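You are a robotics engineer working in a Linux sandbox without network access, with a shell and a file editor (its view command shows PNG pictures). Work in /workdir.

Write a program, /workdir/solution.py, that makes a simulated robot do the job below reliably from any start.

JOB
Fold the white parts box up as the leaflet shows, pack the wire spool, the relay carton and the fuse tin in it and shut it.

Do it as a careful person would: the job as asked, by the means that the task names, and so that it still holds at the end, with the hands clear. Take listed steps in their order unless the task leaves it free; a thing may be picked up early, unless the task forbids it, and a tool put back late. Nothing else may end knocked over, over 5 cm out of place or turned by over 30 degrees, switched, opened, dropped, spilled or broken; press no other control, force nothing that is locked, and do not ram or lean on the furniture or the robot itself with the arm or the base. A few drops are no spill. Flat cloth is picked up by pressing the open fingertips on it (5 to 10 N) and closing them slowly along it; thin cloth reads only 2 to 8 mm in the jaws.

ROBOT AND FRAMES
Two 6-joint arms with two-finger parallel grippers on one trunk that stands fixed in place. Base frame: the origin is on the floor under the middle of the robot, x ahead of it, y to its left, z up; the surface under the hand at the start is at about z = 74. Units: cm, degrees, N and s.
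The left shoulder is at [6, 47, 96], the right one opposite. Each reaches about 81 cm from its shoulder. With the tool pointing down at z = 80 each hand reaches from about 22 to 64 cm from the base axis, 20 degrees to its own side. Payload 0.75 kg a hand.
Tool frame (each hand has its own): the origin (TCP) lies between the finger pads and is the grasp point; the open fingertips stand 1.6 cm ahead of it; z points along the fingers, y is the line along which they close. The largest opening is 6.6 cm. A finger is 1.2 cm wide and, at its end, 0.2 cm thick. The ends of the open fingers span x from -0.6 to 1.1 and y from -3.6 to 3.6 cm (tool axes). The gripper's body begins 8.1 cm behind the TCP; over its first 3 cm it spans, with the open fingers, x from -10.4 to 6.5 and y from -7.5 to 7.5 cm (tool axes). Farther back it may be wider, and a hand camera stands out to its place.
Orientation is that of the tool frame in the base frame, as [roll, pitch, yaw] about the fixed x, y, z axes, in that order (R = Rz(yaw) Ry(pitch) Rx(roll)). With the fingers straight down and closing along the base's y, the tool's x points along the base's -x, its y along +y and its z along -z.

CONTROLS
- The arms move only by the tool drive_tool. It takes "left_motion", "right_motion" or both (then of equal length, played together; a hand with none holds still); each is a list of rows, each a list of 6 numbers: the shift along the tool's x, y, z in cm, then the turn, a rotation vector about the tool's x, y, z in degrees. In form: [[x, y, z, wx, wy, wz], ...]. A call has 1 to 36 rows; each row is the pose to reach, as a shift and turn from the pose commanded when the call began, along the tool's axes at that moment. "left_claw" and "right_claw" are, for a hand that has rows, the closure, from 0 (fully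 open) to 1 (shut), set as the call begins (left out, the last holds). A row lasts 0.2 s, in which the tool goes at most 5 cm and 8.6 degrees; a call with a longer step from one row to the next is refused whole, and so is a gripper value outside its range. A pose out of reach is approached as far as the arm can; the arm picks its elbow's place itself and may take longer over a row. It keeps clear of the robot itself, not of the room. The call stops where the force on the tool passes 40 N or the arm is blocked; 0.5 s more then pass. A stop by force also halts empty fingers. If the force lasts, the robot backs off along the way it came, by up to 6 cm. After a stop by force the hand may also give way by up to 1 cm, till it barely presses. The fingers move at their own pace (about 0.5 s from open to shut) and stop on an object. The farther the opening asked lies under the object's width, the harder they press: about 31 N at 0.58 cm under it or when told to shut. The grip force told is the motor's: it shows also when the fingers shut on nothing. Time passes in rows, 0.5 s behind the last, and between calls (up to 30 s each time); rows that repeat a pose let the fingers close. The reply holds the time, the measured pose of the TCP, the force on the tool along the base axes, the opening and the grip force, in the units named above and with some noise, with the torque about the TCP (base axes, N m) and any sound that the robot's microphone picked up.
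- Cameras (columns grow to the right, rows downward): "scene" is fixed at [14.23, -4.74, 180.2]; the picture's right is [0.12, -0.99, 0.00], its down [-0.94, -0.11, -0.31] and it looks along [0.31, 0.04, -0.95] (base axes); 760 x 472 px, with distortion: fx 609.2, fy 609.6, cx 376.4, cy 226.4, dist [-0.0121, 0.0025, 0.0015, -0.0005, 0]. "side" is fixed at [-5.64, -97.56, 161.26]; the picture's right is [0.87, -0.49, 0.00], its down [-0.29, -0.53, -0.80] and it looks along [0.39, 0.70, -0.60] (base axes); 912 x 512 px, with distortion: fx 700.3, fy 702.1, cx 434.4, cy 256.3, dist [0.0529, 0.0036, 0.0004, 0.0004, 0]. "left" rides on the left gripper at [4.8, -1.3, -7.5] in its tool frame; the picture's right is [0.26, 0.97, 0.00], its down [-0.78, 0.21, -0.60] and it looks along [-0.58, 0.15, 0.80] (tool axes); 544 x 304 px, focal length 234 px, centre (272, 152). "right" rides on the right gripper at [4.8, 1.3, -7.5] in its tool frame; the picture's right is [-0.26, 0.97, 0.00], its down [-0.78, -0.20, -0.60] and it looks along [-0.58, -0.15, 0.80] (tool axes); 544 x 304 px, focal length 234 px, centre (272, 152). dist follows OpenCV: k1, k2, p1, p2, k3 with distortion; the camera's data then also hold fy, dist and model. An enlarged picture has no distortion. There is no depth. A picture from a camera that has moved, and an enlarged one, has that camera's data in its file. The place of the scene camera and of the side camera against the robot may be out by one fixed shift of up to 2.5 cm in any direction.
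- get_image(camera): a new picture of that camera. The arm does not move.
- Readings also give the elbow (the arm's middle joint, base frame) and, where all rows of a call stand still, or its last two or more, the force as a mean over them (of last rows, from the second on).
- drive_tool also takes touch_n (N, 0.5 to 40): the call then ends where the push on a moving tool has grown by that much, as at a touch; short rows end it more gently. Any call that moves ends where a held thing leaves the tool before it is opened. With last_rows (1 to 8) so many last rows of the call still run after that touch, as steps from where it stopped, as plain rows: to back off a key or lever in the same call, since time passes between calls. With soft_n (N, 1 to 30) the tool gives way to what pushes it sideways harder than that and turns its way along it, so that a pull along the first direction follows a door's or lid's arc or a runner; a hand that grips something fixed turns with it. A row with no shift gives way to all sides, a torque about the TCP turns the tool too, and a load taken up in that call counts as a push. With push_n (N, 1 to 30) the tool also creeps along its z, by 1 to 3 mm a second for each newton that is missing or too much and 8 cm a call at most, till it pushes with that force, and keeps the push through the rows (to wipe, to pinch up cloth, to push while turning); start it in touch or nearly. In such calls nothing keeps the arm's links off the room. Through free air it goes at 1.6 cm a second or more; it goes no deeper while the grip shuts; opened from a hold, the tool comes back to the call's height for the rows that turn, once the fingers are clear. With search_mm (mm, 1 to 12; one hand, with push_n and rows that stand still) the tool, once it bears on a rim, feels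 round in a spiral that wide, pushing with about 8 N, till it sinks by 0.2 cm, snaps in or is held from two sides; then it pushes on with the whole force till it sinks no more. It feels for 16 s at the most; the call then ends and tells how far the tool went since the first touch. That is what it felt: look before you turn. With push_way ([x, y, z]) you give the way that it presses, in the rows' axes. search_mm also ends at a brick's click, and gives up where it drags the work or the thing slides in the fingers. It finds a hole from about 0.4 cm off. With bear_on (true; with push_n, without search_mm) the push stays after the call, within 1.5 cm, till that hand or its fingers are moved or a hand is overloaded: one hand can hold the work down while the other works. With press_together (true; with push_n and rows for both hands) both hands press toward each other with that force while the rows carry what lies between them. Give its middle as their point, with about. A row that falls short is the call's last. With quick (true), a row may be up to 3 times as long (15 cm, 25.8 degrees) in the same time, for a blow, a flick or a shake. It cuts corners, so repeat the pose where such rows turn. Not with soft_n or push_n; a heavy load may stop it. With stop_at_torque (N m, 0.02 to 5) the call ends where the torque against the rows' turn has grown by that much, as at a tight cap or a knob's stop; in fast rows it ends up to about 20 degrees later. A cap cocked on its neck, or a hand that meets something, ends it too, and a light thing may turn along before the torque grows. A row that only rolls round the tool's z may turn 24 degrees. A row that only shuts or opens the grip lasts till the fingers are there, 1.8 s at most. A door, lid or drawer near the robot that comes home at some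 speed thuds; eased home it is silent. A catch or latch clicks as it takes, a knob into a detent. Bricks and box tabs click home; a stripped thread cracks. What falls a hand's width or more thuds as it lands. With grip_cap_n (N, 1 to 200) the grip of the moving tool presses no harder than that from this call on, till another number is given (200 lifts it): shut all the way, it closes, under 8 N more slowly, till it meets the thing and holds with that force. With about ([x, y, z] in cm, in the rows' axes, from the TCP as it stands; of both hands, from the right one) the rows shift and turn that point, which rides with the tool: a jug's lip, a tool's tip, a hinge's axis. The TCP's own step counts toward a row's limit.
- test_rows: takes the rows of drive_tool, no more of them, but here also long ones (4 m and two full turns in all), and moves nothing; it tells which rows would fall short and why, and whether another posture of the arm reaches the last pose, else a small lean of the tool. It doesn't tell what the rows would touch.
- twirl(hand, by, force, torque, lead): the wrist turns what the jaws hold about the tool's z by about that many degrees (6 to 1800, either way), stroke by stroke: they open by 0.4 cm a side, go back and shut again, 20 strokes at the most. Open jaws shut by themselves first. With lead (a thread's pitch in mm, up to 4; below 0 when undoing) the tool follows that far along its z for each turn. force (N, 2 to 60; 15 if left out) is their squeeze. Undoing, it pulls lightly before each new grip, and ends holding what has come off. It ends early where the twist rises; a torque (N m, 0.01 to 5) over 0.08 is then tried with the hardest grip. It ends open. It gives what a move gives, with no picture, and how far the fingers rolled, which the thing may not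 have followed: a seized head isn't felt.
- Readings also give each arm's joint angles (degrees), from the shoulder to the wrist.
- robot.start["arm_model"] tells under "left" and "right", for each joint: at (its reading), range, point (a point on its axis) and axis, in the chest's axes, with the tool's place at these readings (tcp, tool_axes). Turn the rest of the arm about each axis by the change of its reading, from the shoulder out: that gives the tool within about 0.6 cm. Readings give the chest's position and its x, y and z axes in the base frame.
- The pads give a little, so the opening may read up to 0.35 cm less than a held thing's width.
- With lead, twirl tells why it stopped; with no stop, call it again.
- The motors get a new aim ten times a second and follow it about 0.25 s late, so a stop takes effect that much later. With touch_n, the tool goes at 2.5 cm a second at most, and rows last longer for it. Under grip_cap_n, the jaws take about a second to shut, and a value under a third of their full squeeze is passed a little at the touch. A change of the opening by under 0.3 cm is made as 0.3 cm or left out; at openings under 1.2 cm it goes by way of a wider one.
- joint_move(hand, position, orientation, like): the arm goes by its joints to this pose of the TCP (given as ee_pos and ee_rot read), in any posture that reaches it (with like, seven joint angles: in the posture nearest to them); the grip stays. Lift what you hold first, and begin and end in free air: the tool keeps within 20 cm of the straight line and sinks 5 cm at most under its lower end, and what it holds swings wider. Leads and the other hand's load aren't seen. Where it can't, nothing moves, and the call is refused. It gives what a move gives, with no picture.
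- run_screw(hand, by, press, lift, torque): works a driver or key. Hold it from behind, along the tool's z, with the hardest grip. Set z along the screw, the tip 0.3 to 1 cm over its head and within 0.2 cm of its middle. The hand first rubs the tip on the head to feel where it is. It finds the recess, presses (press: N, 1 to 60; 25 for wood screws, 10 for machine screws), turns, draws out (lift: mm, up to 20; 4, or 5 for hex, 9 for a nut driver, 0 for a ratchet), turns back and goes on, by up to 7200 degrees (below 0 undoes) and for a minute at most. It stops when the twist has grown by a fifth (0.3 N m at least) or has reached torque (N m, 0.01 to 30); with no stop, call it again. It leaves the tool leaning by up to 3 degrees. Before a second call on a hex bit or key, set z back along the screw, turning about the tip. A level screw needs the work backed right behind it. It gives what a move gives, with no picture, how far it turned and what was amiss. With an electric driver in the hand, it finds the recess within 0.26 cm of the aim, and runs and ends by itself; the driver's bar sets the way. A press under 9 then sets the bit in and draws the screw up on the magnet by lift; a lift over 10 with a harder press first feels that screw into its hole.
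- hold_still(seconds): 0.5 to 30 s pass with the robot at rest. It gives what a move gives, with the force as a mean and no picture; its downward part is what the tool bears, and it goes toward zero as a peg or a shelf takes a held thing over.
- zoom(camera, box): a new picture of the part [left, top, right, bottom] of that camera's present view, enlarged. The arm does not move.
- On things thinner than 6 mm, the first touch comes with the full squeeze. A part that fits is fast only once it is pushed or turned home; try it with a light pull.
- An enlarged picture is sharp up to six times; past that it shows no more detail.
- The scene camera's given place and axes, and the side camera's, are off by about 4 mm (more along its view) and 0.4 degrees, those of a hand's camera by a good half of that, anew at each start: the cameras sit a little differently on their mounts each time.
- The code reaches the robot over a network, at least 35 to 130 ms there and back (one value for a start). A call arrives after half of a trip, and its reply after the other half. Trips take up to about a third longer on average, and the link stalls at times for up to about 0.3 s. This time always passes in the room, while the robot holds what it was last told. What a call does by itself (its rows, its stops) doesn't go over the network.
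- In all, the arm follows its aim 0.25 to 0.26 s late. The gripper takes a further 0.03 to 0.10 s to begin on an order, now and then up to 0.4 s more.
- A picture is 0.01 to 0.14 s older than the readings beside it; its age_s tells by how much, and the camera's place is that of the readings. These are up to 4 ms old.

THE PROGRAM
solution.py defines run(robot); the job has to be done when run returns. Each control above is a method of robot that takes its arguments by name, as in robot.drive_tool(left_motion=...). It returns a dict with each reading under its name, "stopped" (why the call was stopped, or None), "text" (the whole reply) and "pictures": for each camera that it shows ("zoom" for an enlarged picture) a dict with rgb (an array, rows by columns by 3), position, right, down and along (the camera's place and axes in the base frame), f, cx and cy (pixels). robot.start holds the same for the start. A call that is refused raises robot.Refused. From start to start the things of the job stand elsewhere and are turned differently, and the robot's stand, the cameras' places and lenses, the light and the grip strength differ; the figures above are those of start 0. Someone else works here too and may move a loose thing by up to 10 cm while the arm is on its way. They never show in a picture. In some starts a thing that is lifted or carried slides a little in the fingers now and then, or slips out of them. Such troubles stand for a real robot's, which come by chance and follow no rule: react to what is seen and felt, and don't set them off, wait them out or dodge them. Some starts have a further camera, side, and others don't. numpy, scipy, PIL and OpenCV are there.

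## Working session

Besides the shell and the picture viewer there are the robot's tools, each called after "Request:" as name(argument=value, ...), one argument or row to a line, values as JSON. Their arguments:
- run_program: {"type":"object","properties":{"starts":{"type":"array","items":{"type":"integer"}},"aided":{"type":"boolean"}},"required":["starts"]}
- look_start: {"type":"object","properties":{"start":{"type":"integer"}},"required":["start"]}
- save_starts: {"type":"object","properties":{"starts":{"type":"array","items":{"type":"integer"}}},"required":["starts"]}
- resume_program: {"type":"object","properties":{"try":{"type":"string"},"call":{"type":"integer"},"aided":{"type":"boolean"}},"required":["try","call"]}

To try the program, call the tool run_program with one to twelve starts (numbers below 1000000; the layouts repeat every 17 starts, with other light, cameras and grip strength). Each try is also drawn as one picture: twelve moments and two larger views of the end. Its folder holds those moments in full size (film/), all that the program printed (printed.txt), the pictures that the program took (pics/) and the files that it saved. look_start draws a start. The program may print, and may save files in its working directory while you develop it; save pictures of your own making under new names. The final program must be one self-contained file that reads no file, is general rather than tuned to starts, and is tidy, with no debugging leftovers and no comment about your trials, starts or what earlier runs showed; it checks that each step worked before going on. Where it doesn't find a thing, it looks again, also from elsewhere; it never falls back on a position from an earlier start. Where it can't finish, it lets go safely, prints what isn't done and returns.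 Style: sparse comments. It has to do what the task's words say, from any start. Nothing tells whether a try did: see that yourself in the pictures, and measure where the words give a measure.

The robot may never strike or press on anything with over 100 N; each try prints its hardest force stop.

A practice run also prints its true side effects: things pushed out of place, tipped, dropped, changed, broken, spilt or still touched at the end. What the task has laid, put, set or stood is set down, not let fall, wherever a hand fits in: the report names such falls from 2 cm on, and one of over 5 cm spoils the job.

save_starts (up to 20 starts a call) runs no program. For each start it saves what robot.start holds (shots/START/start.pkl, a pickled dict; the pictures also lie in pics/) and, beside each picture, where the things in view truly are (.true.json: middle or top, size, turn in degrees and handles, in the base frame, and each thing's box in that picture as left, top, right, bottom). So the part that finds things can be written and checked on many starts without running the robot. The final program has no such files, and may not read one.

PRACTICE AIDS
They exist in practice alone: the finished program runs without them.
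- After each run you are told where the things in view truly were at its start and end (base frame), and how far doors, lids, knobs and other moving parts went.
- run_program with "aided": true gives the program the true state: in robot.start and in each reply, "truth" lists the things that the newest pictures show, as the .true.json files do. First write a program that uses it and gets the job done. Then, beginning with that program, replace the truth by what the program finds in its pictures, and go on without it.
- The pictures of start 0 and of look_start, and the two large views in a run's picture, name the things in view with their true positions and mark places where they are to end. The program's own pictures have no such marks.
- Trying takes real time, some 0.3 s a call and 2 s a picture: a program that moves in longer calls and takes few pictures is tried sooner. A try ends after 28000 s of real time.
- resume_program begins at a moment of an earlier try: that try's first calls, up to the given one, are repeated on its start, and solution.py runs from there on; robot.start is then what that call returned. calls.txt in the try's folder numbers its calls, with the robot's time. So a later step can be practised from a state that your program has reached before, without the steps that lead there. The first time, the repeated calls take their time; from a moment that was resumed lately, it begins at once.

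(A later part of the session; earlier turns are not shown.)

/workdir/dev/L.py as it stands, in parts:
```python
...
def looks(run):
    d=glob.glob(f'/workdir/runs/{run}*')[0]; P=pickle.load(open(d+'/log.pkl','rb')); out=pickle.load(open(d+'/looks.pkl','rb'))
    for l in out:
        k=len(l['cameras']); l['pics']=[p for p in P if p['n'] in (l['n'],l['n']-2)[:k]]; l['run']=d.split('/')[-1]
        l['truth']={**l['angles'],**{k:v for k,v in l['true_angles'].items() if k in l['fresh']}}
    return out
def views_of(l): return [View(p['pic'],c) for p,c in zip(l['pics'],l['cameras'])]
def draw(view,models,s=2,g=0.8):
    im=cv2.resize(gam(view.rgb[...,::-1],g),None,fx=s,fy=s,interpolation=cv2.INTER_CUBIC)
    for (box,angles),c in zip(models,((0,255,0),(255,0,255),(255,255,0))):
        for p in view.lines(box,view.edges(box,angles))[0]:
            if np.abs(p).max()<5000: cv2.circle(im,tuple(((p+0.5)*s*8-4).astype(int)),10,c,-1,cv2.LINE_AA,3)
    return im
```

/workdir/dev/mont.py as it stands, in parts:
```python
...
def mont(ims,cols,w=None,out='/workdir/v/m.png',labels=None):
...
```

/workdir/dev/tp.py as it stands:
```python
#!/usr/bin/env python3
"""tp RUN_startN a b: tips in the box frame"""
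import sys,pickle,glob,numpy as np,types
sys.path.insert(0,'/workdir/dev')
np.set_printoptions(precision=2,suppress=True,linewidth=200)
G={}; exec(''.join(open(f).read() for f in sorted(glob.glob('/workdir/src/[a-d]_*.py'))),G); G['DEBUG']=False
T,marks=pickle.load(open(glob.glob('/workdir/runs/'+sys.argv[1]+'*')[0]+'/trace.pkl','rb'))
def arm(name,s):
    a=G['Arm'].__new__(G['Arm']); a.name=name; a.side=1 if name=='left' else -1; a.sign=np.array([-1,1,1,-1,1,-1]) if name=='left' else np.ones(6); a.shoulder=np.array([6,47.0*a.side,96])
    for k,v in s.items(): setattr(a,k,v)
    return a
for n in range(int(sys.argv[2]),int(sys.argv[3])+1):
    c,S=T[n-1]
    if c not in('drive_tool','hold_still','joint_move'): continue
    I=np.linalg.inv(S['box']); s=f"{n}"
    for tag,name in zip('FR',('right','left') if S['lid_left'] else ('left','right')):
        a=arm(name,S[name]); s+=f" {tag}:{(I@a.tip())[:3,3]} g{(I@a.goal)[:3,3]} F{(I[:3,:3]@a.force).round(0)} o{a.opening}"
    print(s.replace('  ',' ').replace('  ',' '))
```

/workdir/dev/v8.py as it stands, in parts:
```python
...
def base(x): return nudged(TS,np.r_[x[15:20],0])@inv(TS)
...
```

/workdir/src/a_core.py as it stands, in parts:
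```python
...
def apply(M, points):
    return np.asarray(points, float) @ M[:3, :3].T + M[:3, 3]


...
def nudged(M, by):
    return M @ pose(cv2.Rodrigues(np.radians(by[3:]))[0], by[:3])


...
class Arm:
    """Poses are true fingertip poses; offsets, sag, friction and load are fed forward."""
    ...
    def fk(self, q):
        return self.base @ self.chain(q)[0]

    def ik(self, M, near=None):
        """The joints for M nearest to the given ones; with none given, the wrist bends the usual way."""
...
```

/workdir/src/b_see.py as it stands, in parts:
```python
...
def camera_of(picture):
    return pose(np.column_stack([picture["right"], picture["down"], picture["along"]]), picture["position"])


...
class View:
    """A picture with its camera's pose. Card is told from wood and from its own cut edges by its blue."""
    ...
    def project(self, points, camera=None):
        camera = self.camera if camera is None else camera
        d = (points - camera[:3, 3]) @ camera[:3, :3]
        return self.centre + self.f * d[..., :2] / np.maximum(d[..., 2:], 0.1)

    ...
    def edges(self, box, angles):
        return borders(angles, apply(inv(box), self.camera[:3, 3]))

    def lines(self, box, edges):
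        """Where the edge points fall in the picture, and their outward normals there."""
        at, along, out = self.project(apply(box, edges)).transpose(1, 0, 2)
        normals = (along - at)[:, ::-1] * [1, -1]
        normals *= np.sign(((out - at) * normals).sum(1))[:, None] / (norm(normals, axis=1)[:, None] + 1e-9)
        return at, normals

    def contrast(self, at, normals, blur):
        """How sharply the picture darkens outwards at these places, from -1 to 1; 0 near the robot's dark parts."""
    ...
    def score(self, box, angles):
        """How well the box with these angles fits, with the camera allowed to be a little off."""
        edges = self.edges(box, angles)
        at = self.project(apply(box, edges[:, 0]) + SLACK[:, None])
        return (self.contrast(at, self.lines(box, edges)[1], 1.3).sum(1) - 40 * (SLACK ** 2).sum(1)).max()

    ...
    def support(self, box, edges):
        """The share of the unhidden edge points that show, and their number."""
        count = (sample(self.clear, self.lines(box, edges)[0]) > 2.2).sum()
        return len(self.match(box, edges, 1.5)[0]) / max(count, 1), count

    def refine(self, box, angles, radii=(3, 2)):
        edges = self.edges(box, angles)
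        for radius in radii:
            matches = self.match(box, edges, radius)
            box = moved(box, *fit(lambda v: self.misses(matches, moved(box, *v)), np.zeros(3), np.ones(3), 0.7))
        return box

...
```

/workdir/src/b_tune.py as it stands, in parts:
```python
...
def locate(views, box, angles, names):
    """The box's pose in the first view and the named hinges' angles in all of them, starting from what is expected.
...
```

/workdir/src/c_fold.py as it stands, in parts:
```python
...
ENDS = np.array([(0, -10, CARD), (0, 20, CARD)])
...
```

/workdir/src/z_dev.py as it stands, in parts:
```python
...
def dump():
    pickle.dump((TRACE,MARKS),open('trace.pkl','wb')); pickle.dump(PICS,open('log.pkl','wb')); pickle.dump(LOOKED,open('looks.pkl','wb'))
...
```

```bash
cd /workdir; python3 dev/tp.py 065_start80 370 376; echo; python3 dev/tp.py 065_start82 325 330; echo;  python3 dev/tp.py 065_start82 389 395; echo; python3 dev/tp.py 065_start78 307 313; python3 dev/tp.py 065_start78 337 343; cat dev/w8.py
```

```text
370 F:[ 0.09 -7.25 5.72] g[ 0.05 -6.86 5.92] F[ 1. -1. 22.] o3.04 R:[-0.41 29.77 20.08] g[-0.01 29.48 20. ] F[-1. -1. -2.] o3.12
371 F:[ 0.09 -7.25 5.72] g[ 0.05 -6.86 5.92] F[ 0. -1. 21.] o3.04 R:[-11.73 23.32 20.06] g[-11.66 23.22 20. ] F[3. 1. 0.] o5.04
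372 F:[ 0.09 -7.25 5.72] g[ 0.05 -6.86 5.92] F[-0. -1. 21.] o3.04 R:[-11.32 19.66 11.14] g[-11.31 19.57 11.13] F[-1. -0. 2.] o5.04
373 F:[ 0.09 -7.25 5.72] g[ 0.05 -6.86 5.92] F[-1. 0. 21.] o3.04 R:[-11.16 19.61 10.88] g[-11.31 19.57 11.13] F[1. 1. 1.] o0.22
374 F:[ 0.63 -7. 5.74] g[ 0.05 -6.86 5.92] F[ 1. -1. 2.] o3.04 R:[-5.58 10.1 16.07] g[-5.53 10.44 16.17] F[0. 1. 0.] o0.0
375 F:[ 0.61 -6.98 5.69] g[ 0.05 -6.86 5.92] F[-0. 0. 21.] o3.06 R:[-5.46 10.58 15.82] g[-5.53 10.44 16.17] F[-3. -3. -1.] o0.0
376 F:[ 0.59 -7.02 5.67] g[ 0.05 -6.86 5.92] F[-0. 2. 23.] o3.06 R:[-5.47 10.7 15.88] g[-5.53 10.44 16.17] F[-2. -2. -1.] o0.0

325 F:[ 0.33 -7.45 5.59] g[-0.03 -6.91 5.92] F[-1. 2. 19.] o3.04 R:[ 0.47 29.53 0.14] g[ 0. 29.36 0.16] F[ 1. -1. 22.] o5.78
326 F:[ 0.32 -7.45 5.58] g[-0.03 -6.91 5.92] F[-0. -0. 20.] o3.04 R:[ 0.42 29.18 0.35] g[ 0. 29.13 0.37] F[ 7. 9. 24.] o5.08
327 F:[ 0.31 -7.47 5.58] g[-0.03 -6.91 5.92] F[-1. 1. 20.] o3.04 R:[ 0.42 28.79 1.42] g[ 0. 28.67 1.5 ] F[ 6. 13. 30.] o4.89
328 F:[ 0.31 -7.48 5.58] g[-0.03 -6.91 5.92] F[-0. -1. 21.] o3.04 R:[ 0.41 28.77 1.43] g[ 0. 28.67 1.5 ] F[ 6. 14. 29.] o4.89
329 F:[ 0.34 -7.45 5.6 ] g[-0.03 -6.91 5.92] F[ 2. -2. 3.] o3.04 R:[ 0.49 28.91 1.61] g[ 0. 28.75 1.54] F[ 1. -0. 6.] o5.23
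330 F:[ 0.3 -7.45 5.62] g[ 0.34 -7.45 5.6 ] F[0. 1. 1.] o4.24 R:[ 0.49 28.91 1.62] g[ 0.49 28.91 1.61] F[1. 1. 5.] o5.23

389 F:[ 0.25 -7.19 5.64] g[-0. -6.83 5.92] F[-0. -0. 20.] o3.0 R:[ 0.15 29.51 20. ] g[ 0.08 29.57 20. ] F[-0. -1. -1.] o2.98
390 F:[ 0.25 -7.19 5.64] g[-0. -6.83 5.92] F[ 0. -0. 20.] o3.0 R:[-11.71 23.53 20.08] g[-11.66 23.54 20. ] F[ 4. -0. -0.] o5.0
391 F:[ 0.25 -7.19 5.64] g[-0. -6.83 5.92] F[-1. 0. 21.] o3.0 R:[-11.15 19.75 10.88] g[-11.31 19.71 10.93] F[3. 1. 1.] o5.0
392 F:[ 0.25 -7.19 5.64] g[-0. -6.83 5.92] F[-0. -0. 22.] o3.0 R:[-11.41 19.7 10.88] g[-11.31 19.71 10.93] F[-1. 1. 2.] o0.21
393 F:[ 0.75 -7. 5.63] g[-0. -6.83 5.92] F[ 1. -2. 3.] o3.0 R:[-5.83 11.74 15.85] g[-5.53 12.5 15.72] F[ 0. -1. 1.] o0.0
394 F:[ 0.72 -7.03 5.61] g[-0. -6.83 5.92] F[ 1. -1. 23.] o3.0 R:[-5.34 12.51 15.25] g[-5.53 12.5 15.72] F[-3. -2. -2.] o0.0
395 F:[ 0.73 -7.07 5.57] g[-0. -6.83 5.92] F[ 2. -0. 22.] o3.02 R:[-5.32 12.65 15.33] g[-5.53 12.5 15.72] F[-1. -2. -1.] o0.0

307 F:[ 0.16 -7.28 5.69] g[-0.11 -6.73 5.92] F[-2. 3. 17.] o3.04 R:[ 0.19 29.55 0.2 ] g[ 0. 29.36 0.16] F[-0. -1. 23.] o5.89
308 F:[ 0.16 -7.29 5.68] g[-0.11 -6.73 5.92] F[ 0. -0. 20.] o3.04 R:[ 0.17 29.2 0.37] g[ 0. 29.13 0.37] F[ 4. 9. 24.] o5.21
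309 F:[ 0.17 -7.3 5.66] g[-0.11 -6.73 5.92] F[-1. 0. 19.] o3.04 R:[ 0.17 28.8 1.47] g[-0. 28.67 1.5 ] F[ 6. 13. 29.] o4.99
310 F:[ 0.15 -7.32 5.67] g[-0.11 -6.73 5.92] F[-1. -0. 21.] o3.04 R:[ 0.16 28.79 1.47] g[-0. 28.67 1.5 ] F[ 4. 13. 29.] o4.99
311 F:[ 0.18 -7.29 5.67] g[-0.11 -6.73 5.92] F[-0. -1. 22.] o3.04 R:[ 0.09 28.87 1.64] g[ 0. 28.79 1.57] F[3. 1. 4.] o5.33
312 F:[ 0.21 -7.3 5.67] g[-0.11 -6.73 5.92] F[ 0. -1. 20.] o3.04 R:[ 0.05 29.07 1.79] g[ 0. 29.01 1.68] F[-1. -2. 3.] o5.89
313 F:[ 0.19 -7.28 5.76] g[-0.11 -6.73 5.92] F[-1. -0. 21.] o3.04 R:[ 0.06 29.34 0.6 ] g[ 0. 29.36 0.6 ] F[-2. -2. -2.] o5.92
337 F:[ 0.18 -7.26 5.7 ] g[-0.1 -6.66 5.92] F[-0. 0. 20.] o3.04 R:[-0.23 29.56 20.08] g[-0.09 29.57 20. ] F[ 0. 0. -2.] o2.88
338 F:[ 0.19 -7.26 5.7 ] g[-0.1 -6.66 5.92] F[-1. -0. 19.] o3.04 R:[-11.75 23.23 19.98] g[-11.66 23.16 20. ] F[ 3. 0. -0.] o4.99
339 F:[ 0.19 -7.26 5.7 ] g[-0.1 -6.66 5.92] F[-1. -0. 20.] o3.04 R:[-11.31 19.57 11.1 ] g[-11.31 19.51 11.2 ] F[-1. 0. 1.] o4.99
340 F:[ 0.19 -7.27 5.69] g[-0.1 -6.66 5.92] F[-1. -1. 20.] o3.04 R:[-11.23 19.55 10.93] g[-11.31 19.51 11.2 ] F[1. 1. 3.] o0.19
341 F:[ 0.24 -7.27 5.68] g[-0.1 -6.66 5.92] F[-1. -0. 21.] o3.04 R:[-5.93 13.68 15.32] g[-5.53 13.1 15.49] F[-5. -3. -2.] o0.22
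342 F:[ 0.27 -7.27 5.68] g[-0.1 -6.66 5.92] F[ 1. -2. 20.] o3.04 R:[-5.84 13.74 15.34] g[-5.53 13.1 15.49] F[-4. -2. -0.] o0.22
343 F:[ 0.27 -7.24 5.68] g[-0.1 -6.66 5.92] F[ 0. -1. 20.] o3.04 R:[-8.2 17.41 13.31] g[-8.21 17.39 13.47] F[-4. -2. -1.] o0.19
"""w8 RUN n...: overlays of looks (green found, magenta truth)"""
from L import *
ims=[];lab=[]
for run,ns in zip(sys.argv[1::2],sys.argv[2::2]):
  for l in looks(run):
    if str(l['n']) in ns.split(','):
        v=views_of(l)[0]; A={**l['angles'],**l['true_angles']}
        ims.append(draw(v,[(l['found'],l['found_angles'])],1)); lab.append(f"{run} {l['n']} {v.support(l['found'],v.edges(l['found'],l['found_angles']))[0]:.2f} T {v.support(v.refine(l['true_box'],A),v.edges(l['true_box'],A))[0]:.2f}")
        print(v.rgb.shape,{short(k):(round(l['found_angles'][k]),round(A[k])) for k in A if abs(A[k]-l['found_angles'][k])>3})
mont(ims,2,900,labels=lab)
```

```bash
cd /workdir/dev; python3 w8.py 065_start82 358,388 065_start81 324,374
```

```text
(473, 760, 3) {'lid': (7, 1), 'flap': (8, 24)}
(473, 760, 3) {'bw': (47, -1), 'lid': (-7, 0), 'flap': (75, 42)}
(473, 760, 3) {}
(473, 760, 3) {'bw': (28, 0), 'lid': (20, 5)}
```

View /workdir/v/m.png

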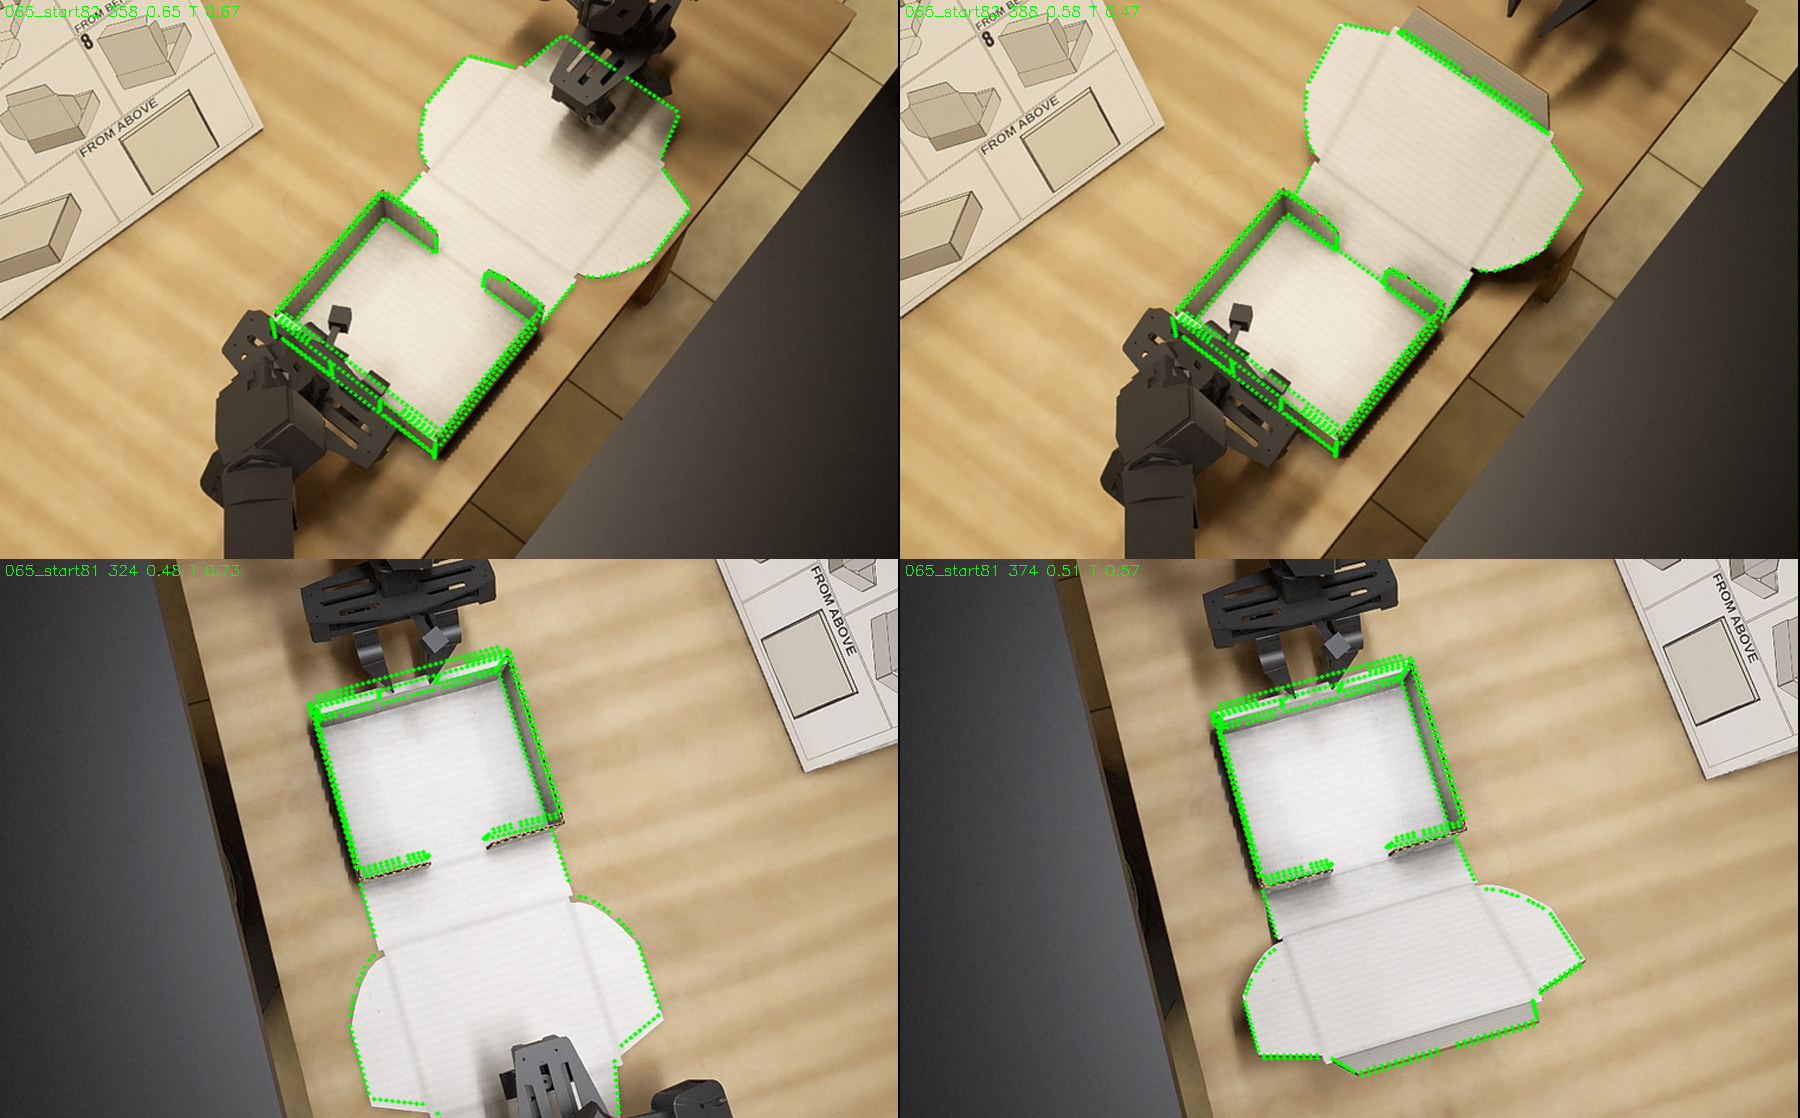

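```bash
cd /workdir; python3 dev/mont.py 064_start78 4 440 1.0 183 185 205 207 227 229 248 251 262 280 356 374
```

```text
(no output)
```

View /workdir/v/m.png

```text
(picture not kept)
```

```bash
cd /workdir; for d in runs/05[56]_* runs/06[0235]_*; do echo "$(basename $d) $(grep -oE "flap[-0-9()]+(BAD)? \| *$" $d/out.txt | head -1) $(grep -E '^\[10 ' $d/out.txt | grep -oE 'RETRY.{0,40}|left the tool')"; done | tr '\n' ';' | cut -c1-3000
```

```text
055_start17 flap30 |  ;055_start20 flap25(32) |  ;055_start21 flap22(26) |  ;055_start22 flap30 |  ;055_start23 flap28 |  ;055_start24 flap25 |  ;055_start25 flap22(35)BAD |  ;055_start26 flap25 |  ;056_start26 flap25 |  ;056_start27 flap32 |  ;056_start28 flap32(27) |  ;056_start29 flap0 |  ;056_start30 flap28 |  ;056_start31 flap22(26) |  ;056_start32 flap35 |  ;056_start33 flap20(24) |  ;060_start18 flap30 |  ;060_start19 flap30 |  ;060_start28 flap32 |  ;060_start34 flap28 |  ;060_start37 flap32 |  ;060_start38 flap28(31) |  ;060_start39 flap30 |  ;060_start40 flap32 |  ;062_start41 flap30 |  ;062_start42 flap22(26) |  ;062_start43 flap25 |  ;062_start44 flap30 |  ;062_start45 flap30 |  ;062_start46 flap25 |  ;062_start47 flap32 |  ;062_start48 flap32 |  RETRY 381 the move was stopped: stopped in ro;062_start49 flap28(32) |  ;062_start50 flap28 |  ;062_start53 flap30 |  ;062_start54 flap32 |  ;063_start55 flap32(39) |  ;063_start56 flap32 |  ;063_start57 flap25 |  ;063_start58 flap30 |  ;063_start59 flap30 |  ;063_start60 flap25 |  ;063_start61 flap32 |  ;063_start62 flap30 |  ;063_start63 flap28(32) |  ;063_start65 flap30 |  ;063_start67 flap30 |  ;063_start68 flap32 |  ;065_start70 flap30 |  ;065_start76 flap28(32) |  ;065_start78 flap30 |  ;065_start80 flap35 |  left the tool;RETRY 376 the wing is not in the fingers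;065_start81 flap28 |  ;065_start82 flap75(42)BAD |  left the tool;RETRY 395 the wing is not in the fingers;065_start83 flap28 |  ;065_start84 flap30 |  ;
```

```bash
cd /workdir/dev; cat > w24.py <<'E'
from L import *
import json
exec(open('/workdir/src/c_fold.py').read())
L=[l for l in looks('065_start78') if l['n']==170][0]; S=L['pics'][0]['arms']
def pic(n):
    f=glob.glob(f'/workdir/runs/064_start78/pics/{n}_*.png')[0]; p={k:np.array(v) if isinstance(v,list) else v for k,v in json.load(open(f[:-3]+'json')).items()}; p['rgb']=cv2.imread(f)[...,::-1]; return p
a=Arm.__new__(Arm); a.name='left'; a.side=1; a.sign=np.array([-1,1,1,-1,1,-1]); a.shoulder=np.array([6,47.,96]); a.__dict__.update(S['left'])
def hv(n):
    p=pic(n); q=a.ik(a.base@camera_of(p)@inv(a.mount),a.joints); return View(p,a.fk(q+a.offset)@nudged(a.mount,a.error))
ims=[]; box=L['found']; A=dict(L['angles']); name=('side',1)
for s,h in ((183,185),(194,196),(205,207),(227,229),(262,280)):
    p=pic(s); vs=[View(p,S['correction']@camera_of(p)),hv(h)]
    A[name]=10
    sup,box,B=locate(vs,box,A,[name]); print(s,round(sup,2),box[:2,3],B[name])
    for v in vs:
        sc=np.array([v.score(box,{**A,name:t}) for t in range(-10,56,5)]); print('   ',(sc-sc[2]).round(0))
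    if s in(205,227): ims+=[draw(v,[(box,B),(box,{**A,name:35})],1 if v is vs[0] else 2) for v in vs]
mont(ims,2,900)
E
python3 w24.py
```

```text
183 0.74 [40.26  4.15] 0.0
    [-18.  -2.   0.  -2.  -7. -11. -11. -10. -11. -17. -32. -48. -49. -51.]
    [-14.  -6.   0.  -2.  -9. -14. -29. -39. -47. -47. -50. -55. -55. -53.]
194 0.71 [40.32  4.14] 12.5
    [-11.  -8.   0.   4.   4.   3.   1.  -1.  -5. -15. -24. -31. -34. -37.]
    [-11.  -7.   0.   3.  10.  11.  -5. -19. -23. -26. -33. -33. -28. -29.]
205 0.71 [40.34  4.13] 27.5
    [-13.  -7.   0.   3.   4.   1.  -0.  -0.  -2.  -6. -19. -27. -32. -34.]
    [ 1. -1.  0.  0.  1.  2. -2.  6. 13.  1. -6. -9. -7. -9.]
227 0.71 [40.37  4.13] 37.5
    [ -4.   2.   0.  -6. -10. -11. -11. -11.  -5.  -4.  -6. -15. -23. -25.]
    [-0. -1.  0. -0.  1.  0.  2.  2. -3.  5. 13.  4.  3.  5.]
262 0.76 [39.37  2.64] -5.0
    [  5.   6.   0. -12. -26. -31. -30. -22.  -8.   2.   2. -10. -52. -51.]
    [-0.  0.  0. -0. -2. -1.  0.  2.  1. -0.  1.  1.  1. 13.]
```

View /workdir/v/m.png

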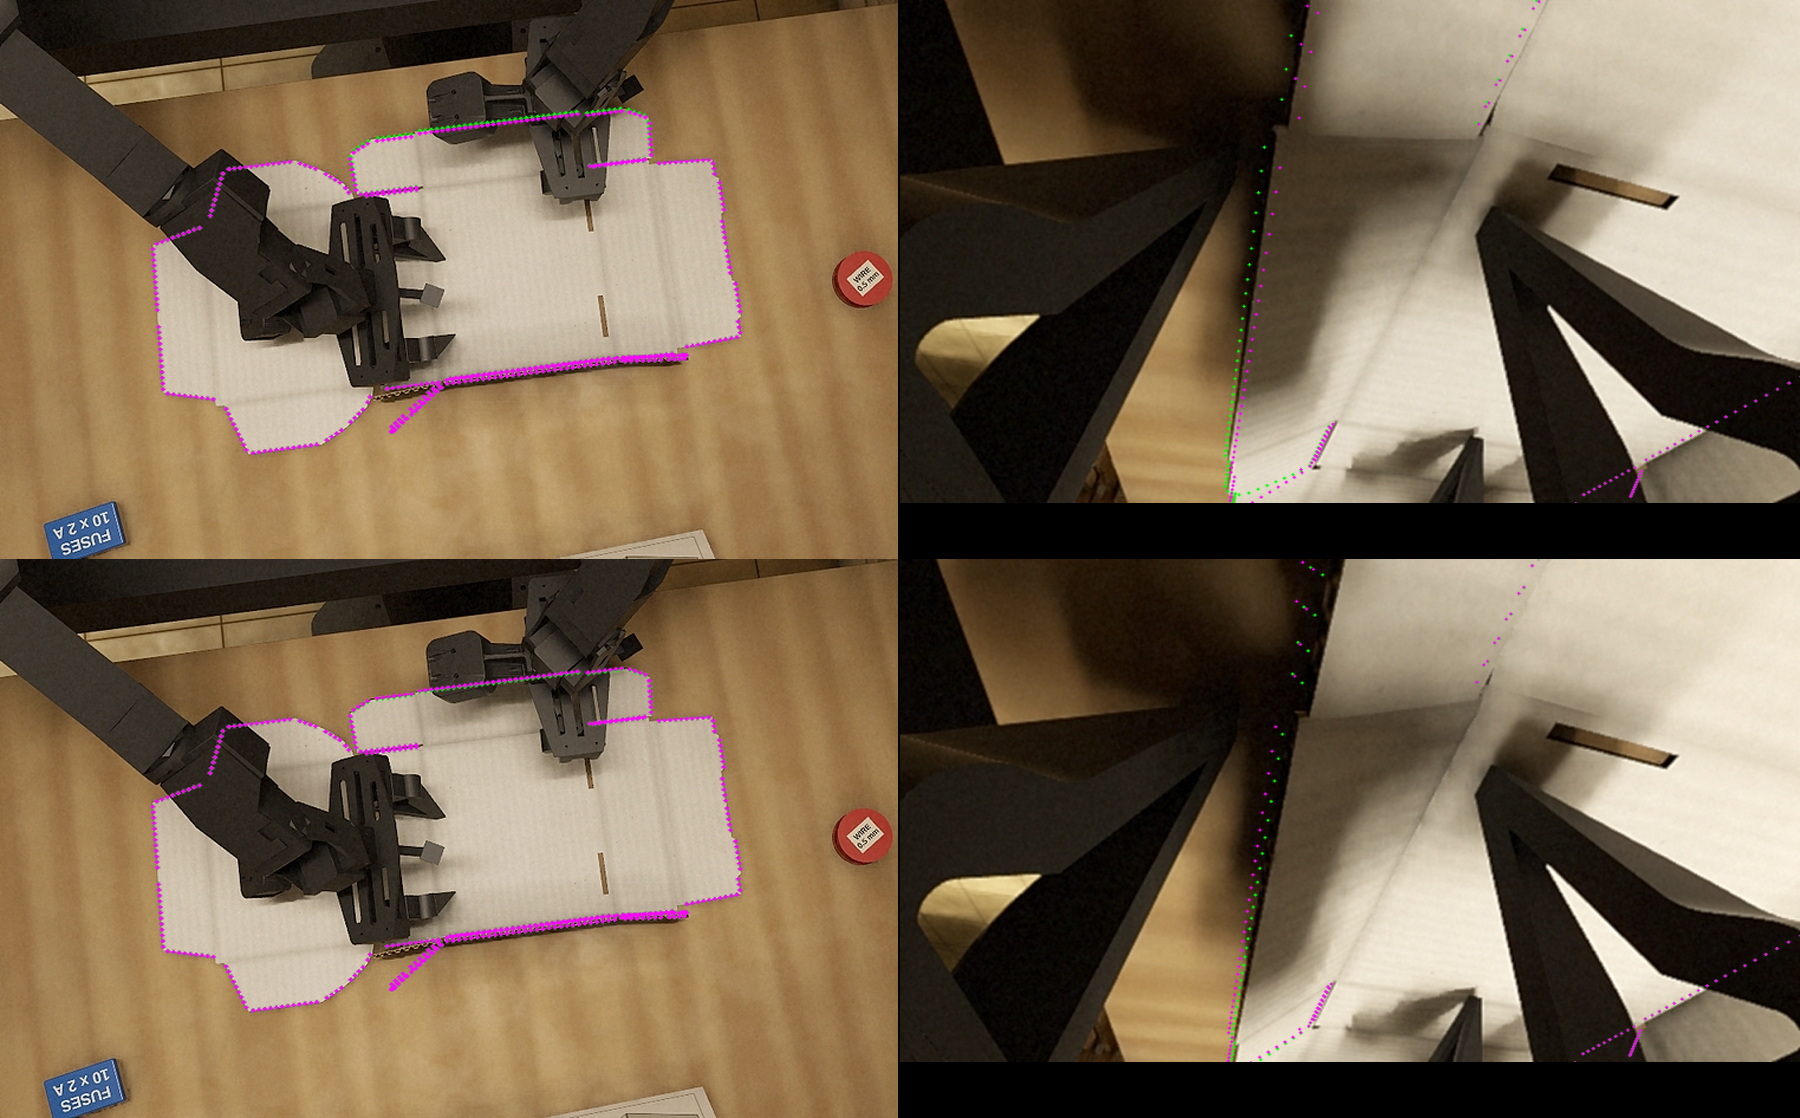

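```bash
cd /workdir/dev; cat > w25.py <<'E'
"""collects looks with a large pose error, and a sample of good ones"""
from L import *
exec(open('/workdir/src/c_fold.py').read())
def err(b,T): return 9 if b is None else norm(apply(b,ENDS)-apply(T,ENDS),axis=1).max()
bad=[];good=[];tot=0; rng=np.random.default_rng(0)
for d in sorted(sum((glob.glob(f'/workdir/runs/{r}*') for r in ('060','062','063','065')),[])):
    run=d.split('/')[-1]; s=''
    for l in looks(run):
        tot+=1; e=err(l['found'],l['true_box'])
        for p in l['pics']: p.pop('truth',0)
        if e>0.45: bad.append(l); s+=f" {l['n']}:{e:.1f}/{err(l['box'],l['true_box']):.1f}"
        elif rng.random()<0.06: good.append(l)
    if s: print(run,s)
print(tot,len(bad),len(good)); pickle.dump((bad,good),open('/tmp/hard.pkl','wb'))
E
python3 w25.py
```

```text
060_start18  469:0.8/0.6
060_start19  475:0.5/0.5
060_start28  160:0.5/0.6 170:0.5/0.5 220:0.5/0.4 230:0.5/0.5 240:0.5/0.5 290:0.5/0.4 336:0.5/0.5 348:0.6/0.6 359:0.5/0.2 360:0.5/0.5 370:0.5/0.5 379:0.5/1.0 387:0.5/0.5 423:0.5/0.4 438:0.7/0.6 459:1.0/0.4 472:0.5/1.0
060_start37  475:0.8/1.7 503:9.0/4.6 512:3.1/4.2 523:9.0/5.3 532:3.2/5.4 543:9.0/5.1 552:3.0/5.2 563:9.0/5.2 572:2.9/5.2 583:9.0/4.9
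060_start39  247:0.7/0.4 364:0.8/0.3 373:0.8/1.1 441:0.6/0.2 444:0.5/0.6 467:0.5/0.5
062_start42  356:0.7/0.1
062_start45  124:0.5/0.4 271:0.5/0.7 278:0.5/0.5 304:0.5/0.4 309:0.5/0.5 319:0.5/0.5 329:0.5/0.5 339:0.5/0.5 362:0.6/0.6 363:0.6/0.6 373:0.6/0.5 382:0.7/1.6 390:0.7/0.3 393:0.7/0.7 411:0.6/0.6 426:0.6/0.6 443:0.6/0.6 456:0.6/0.7 464:0.5/0.7
062_start46  471:0.5/0.4
062_start48  376:0.5/0.1 486:9.0/32.2 494:9.0/32.2 497:9.0/32.2 501:9.0/32.2
062_start49  289:0.5/0.4 384:0.5/0.3 477:0.6/0.5
062_start53  345:0.5/0.1 365:0.5/1.2
062_start54  490:0.7/0.3
063_start57  484:0.5/0.3
063_start58  308:0.6/0.1
063_start59  486:0.6/0.1
063_start60  477:0.5/0.4
063_start62  247:0.5/0.6 262:0.6/0.7 269:0.6/0.6 280:0.5/0.7 284:0.5/0.5 295:0.5/0.5 300:0.5/0.5 310:0.5/0.5 320:0.5/0.5 330:0.5/0.5 342:0.5/0.5 372:0.6/0.4 380:0.6/0.6 385:0.6/0.6 400:0.6/0.6 401:0.6/0.6 420:0.6/0.6 421:0.6/0.6 438:0.6/0.6 439:0.6/0.6 456:0.6/0.6 457:0.6/0.6 470:0.5/0.6 478:0.5/0.5
063_start67  480:0.6/0.1
063_start68  74:1.5/7.3
065_start76  474:0.7/0.2
065_start81  324:0.8/0.2 354:0.7/0.2 364:0.7/0.7 374:0.6/0.7 416:0.8/0.6 424:0.8/0.8
065_start82  405:0.7/4.3 411:0.7/0.4 425:0.6/2.9 435:0.7/3.5 441:9.0/0.3 485:0.8/0.2 493:0.8/1.1 506:0.7/0.2 523:0.8/0.7 524:0.8/0.8 541:0.8/0.8 542:0.8/0.8 559:1.1/0.7 560:0.8/1.1
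065_start83  405:0.5/0.4
1920 119 107
```

```bash
cd /workdir/dev; cat > w26.py <<'E'
from L import *
bad,good=pickle.load(open('/tmp/hard.pkl','rb')); ims=[];lab=[]
for a in sys.argv[1:]:
    r,n=a.split(':'); l=[l for l in bad+good if l['run'].endswith(r) and l['n']==int(n)][0]
    v=views_of(l)[0]; A=l['found_angles']; T=v.refine(l['true_box'],A)
    c=v.project(apply(T,[0,5,2])).astype(int)
    for B in (l['found'],T):
        im=cv2.resize(v.rgb[...,::-1].astype(np.uint8),None,fx=2,fy=2,interpolation=cv2.INTER_CUBIC)
        at,nn=v.lines(B,v.edges(B,A)); k=v.contrast(at,nn,1.0)
        for p,q in zip(at,k): cv2.circle(im,tuple(((p+0.5)*16-4).astype(int)),14,(0,200,0) if q>0.3 else (0,0,255) if q<-0.15 else (255,128,0),-1,cv2.LINE_AA,3)
        ims.append(im[max(2*c[1]-330,0):2*c[1]+330,max(2*c[0]-500,0):2*c[0]+500]); lab.append(f"{a} s{v.support(B,v.edges(B,A))[0]:.2f} sum {k.sum():.0f}")
mont(ims,2,900,labels=lab)
E
python3 w26.py 82:523 81:324
```

```text
(no output)
```

View /workdir/v/m.png

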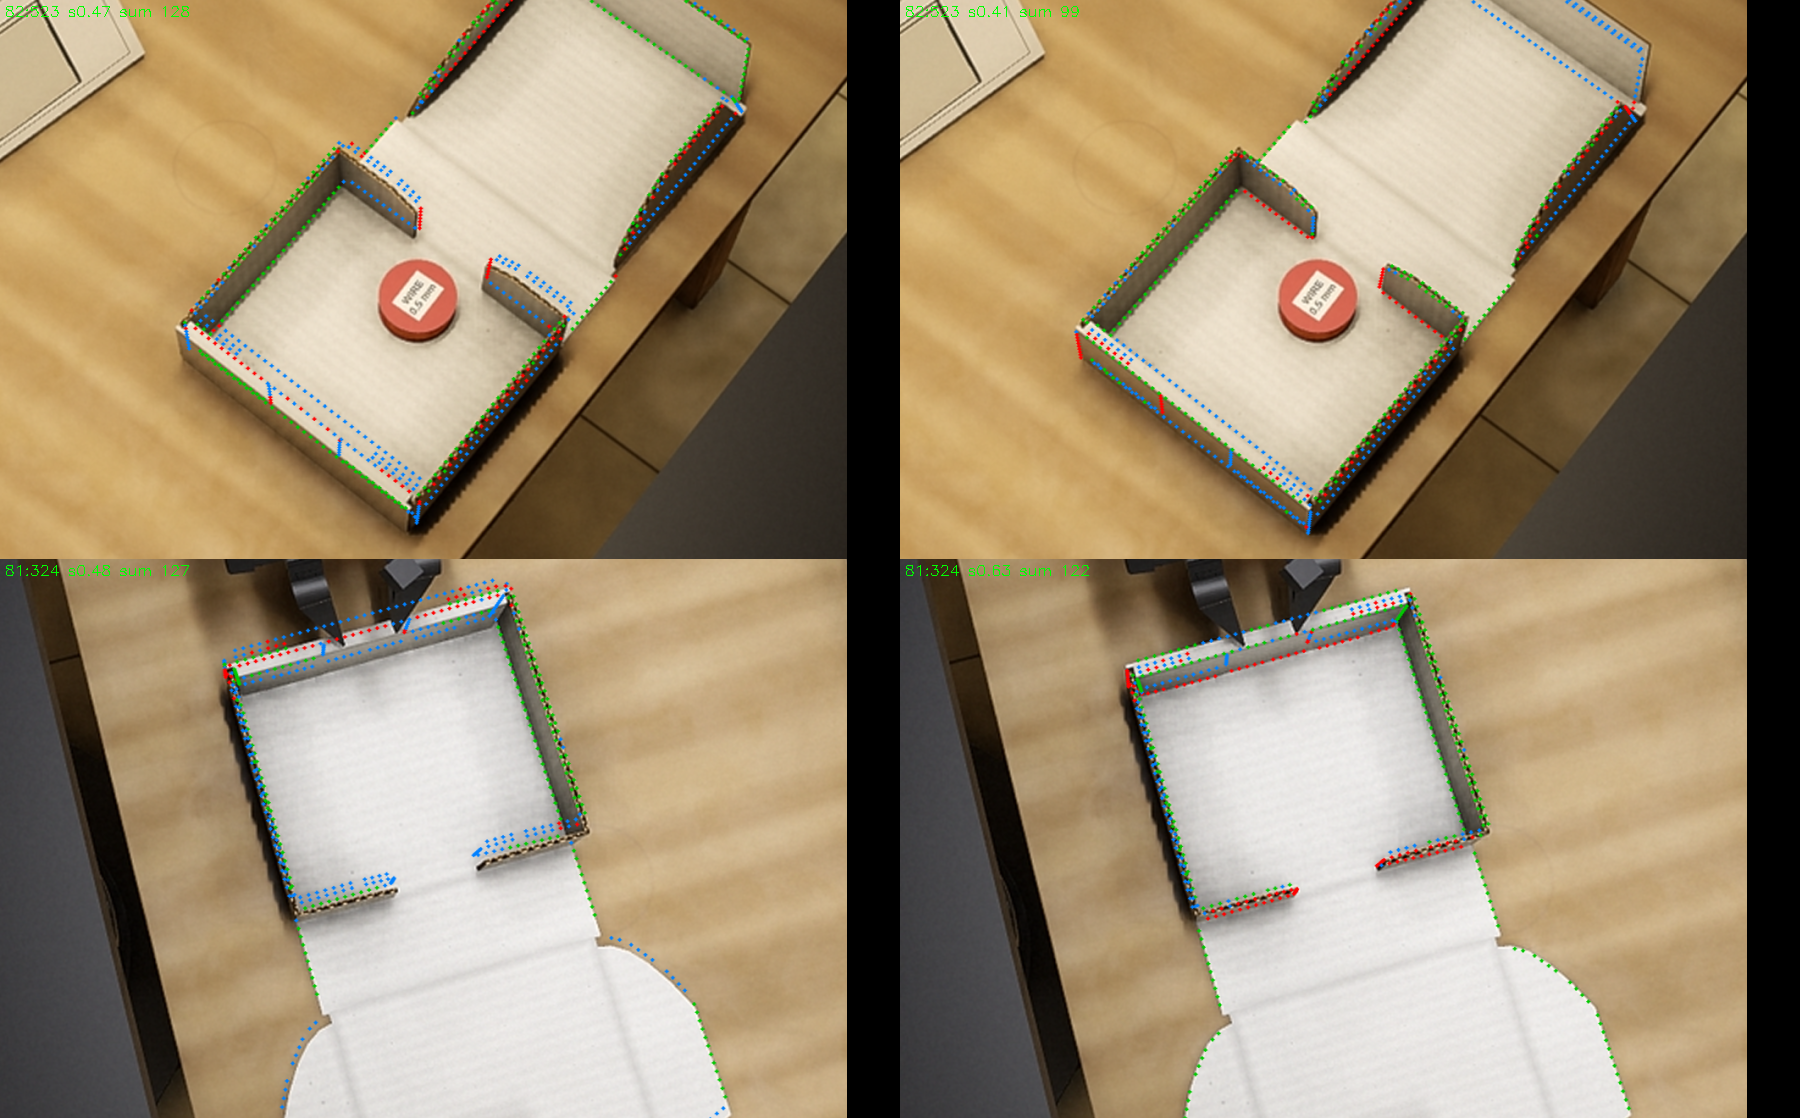

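```bash
cd /workdir; ls; wc -l src/*.py /tmp/final_v1.py; ls runs | tail -25
```

```text
__pycache__
dev
pics
runs
shots
solution.py
src
start0
v
   321 src/a_core.py
   247 src/b_see.py
    98 src/b_things.py
   132 src/b_tune.py
   482 src/c_fold.py
   383 src/d_job.py
     1 src/y_state.py
   101 src/z_dev.py
  1645 /tmp/final_v1.py
  3410 total
063_start62
063_start63
063_start65
063_start67
063_start68
064_start69
064_start70
064_start71
064_start72
064_start73
064_start74
064_start75
064_start76
064_start77
064_start78
064_start79
064_start80
065_start70
065_start76
065_start78
065_start80
065_start81
065_start82
065_start83
065_start84
```

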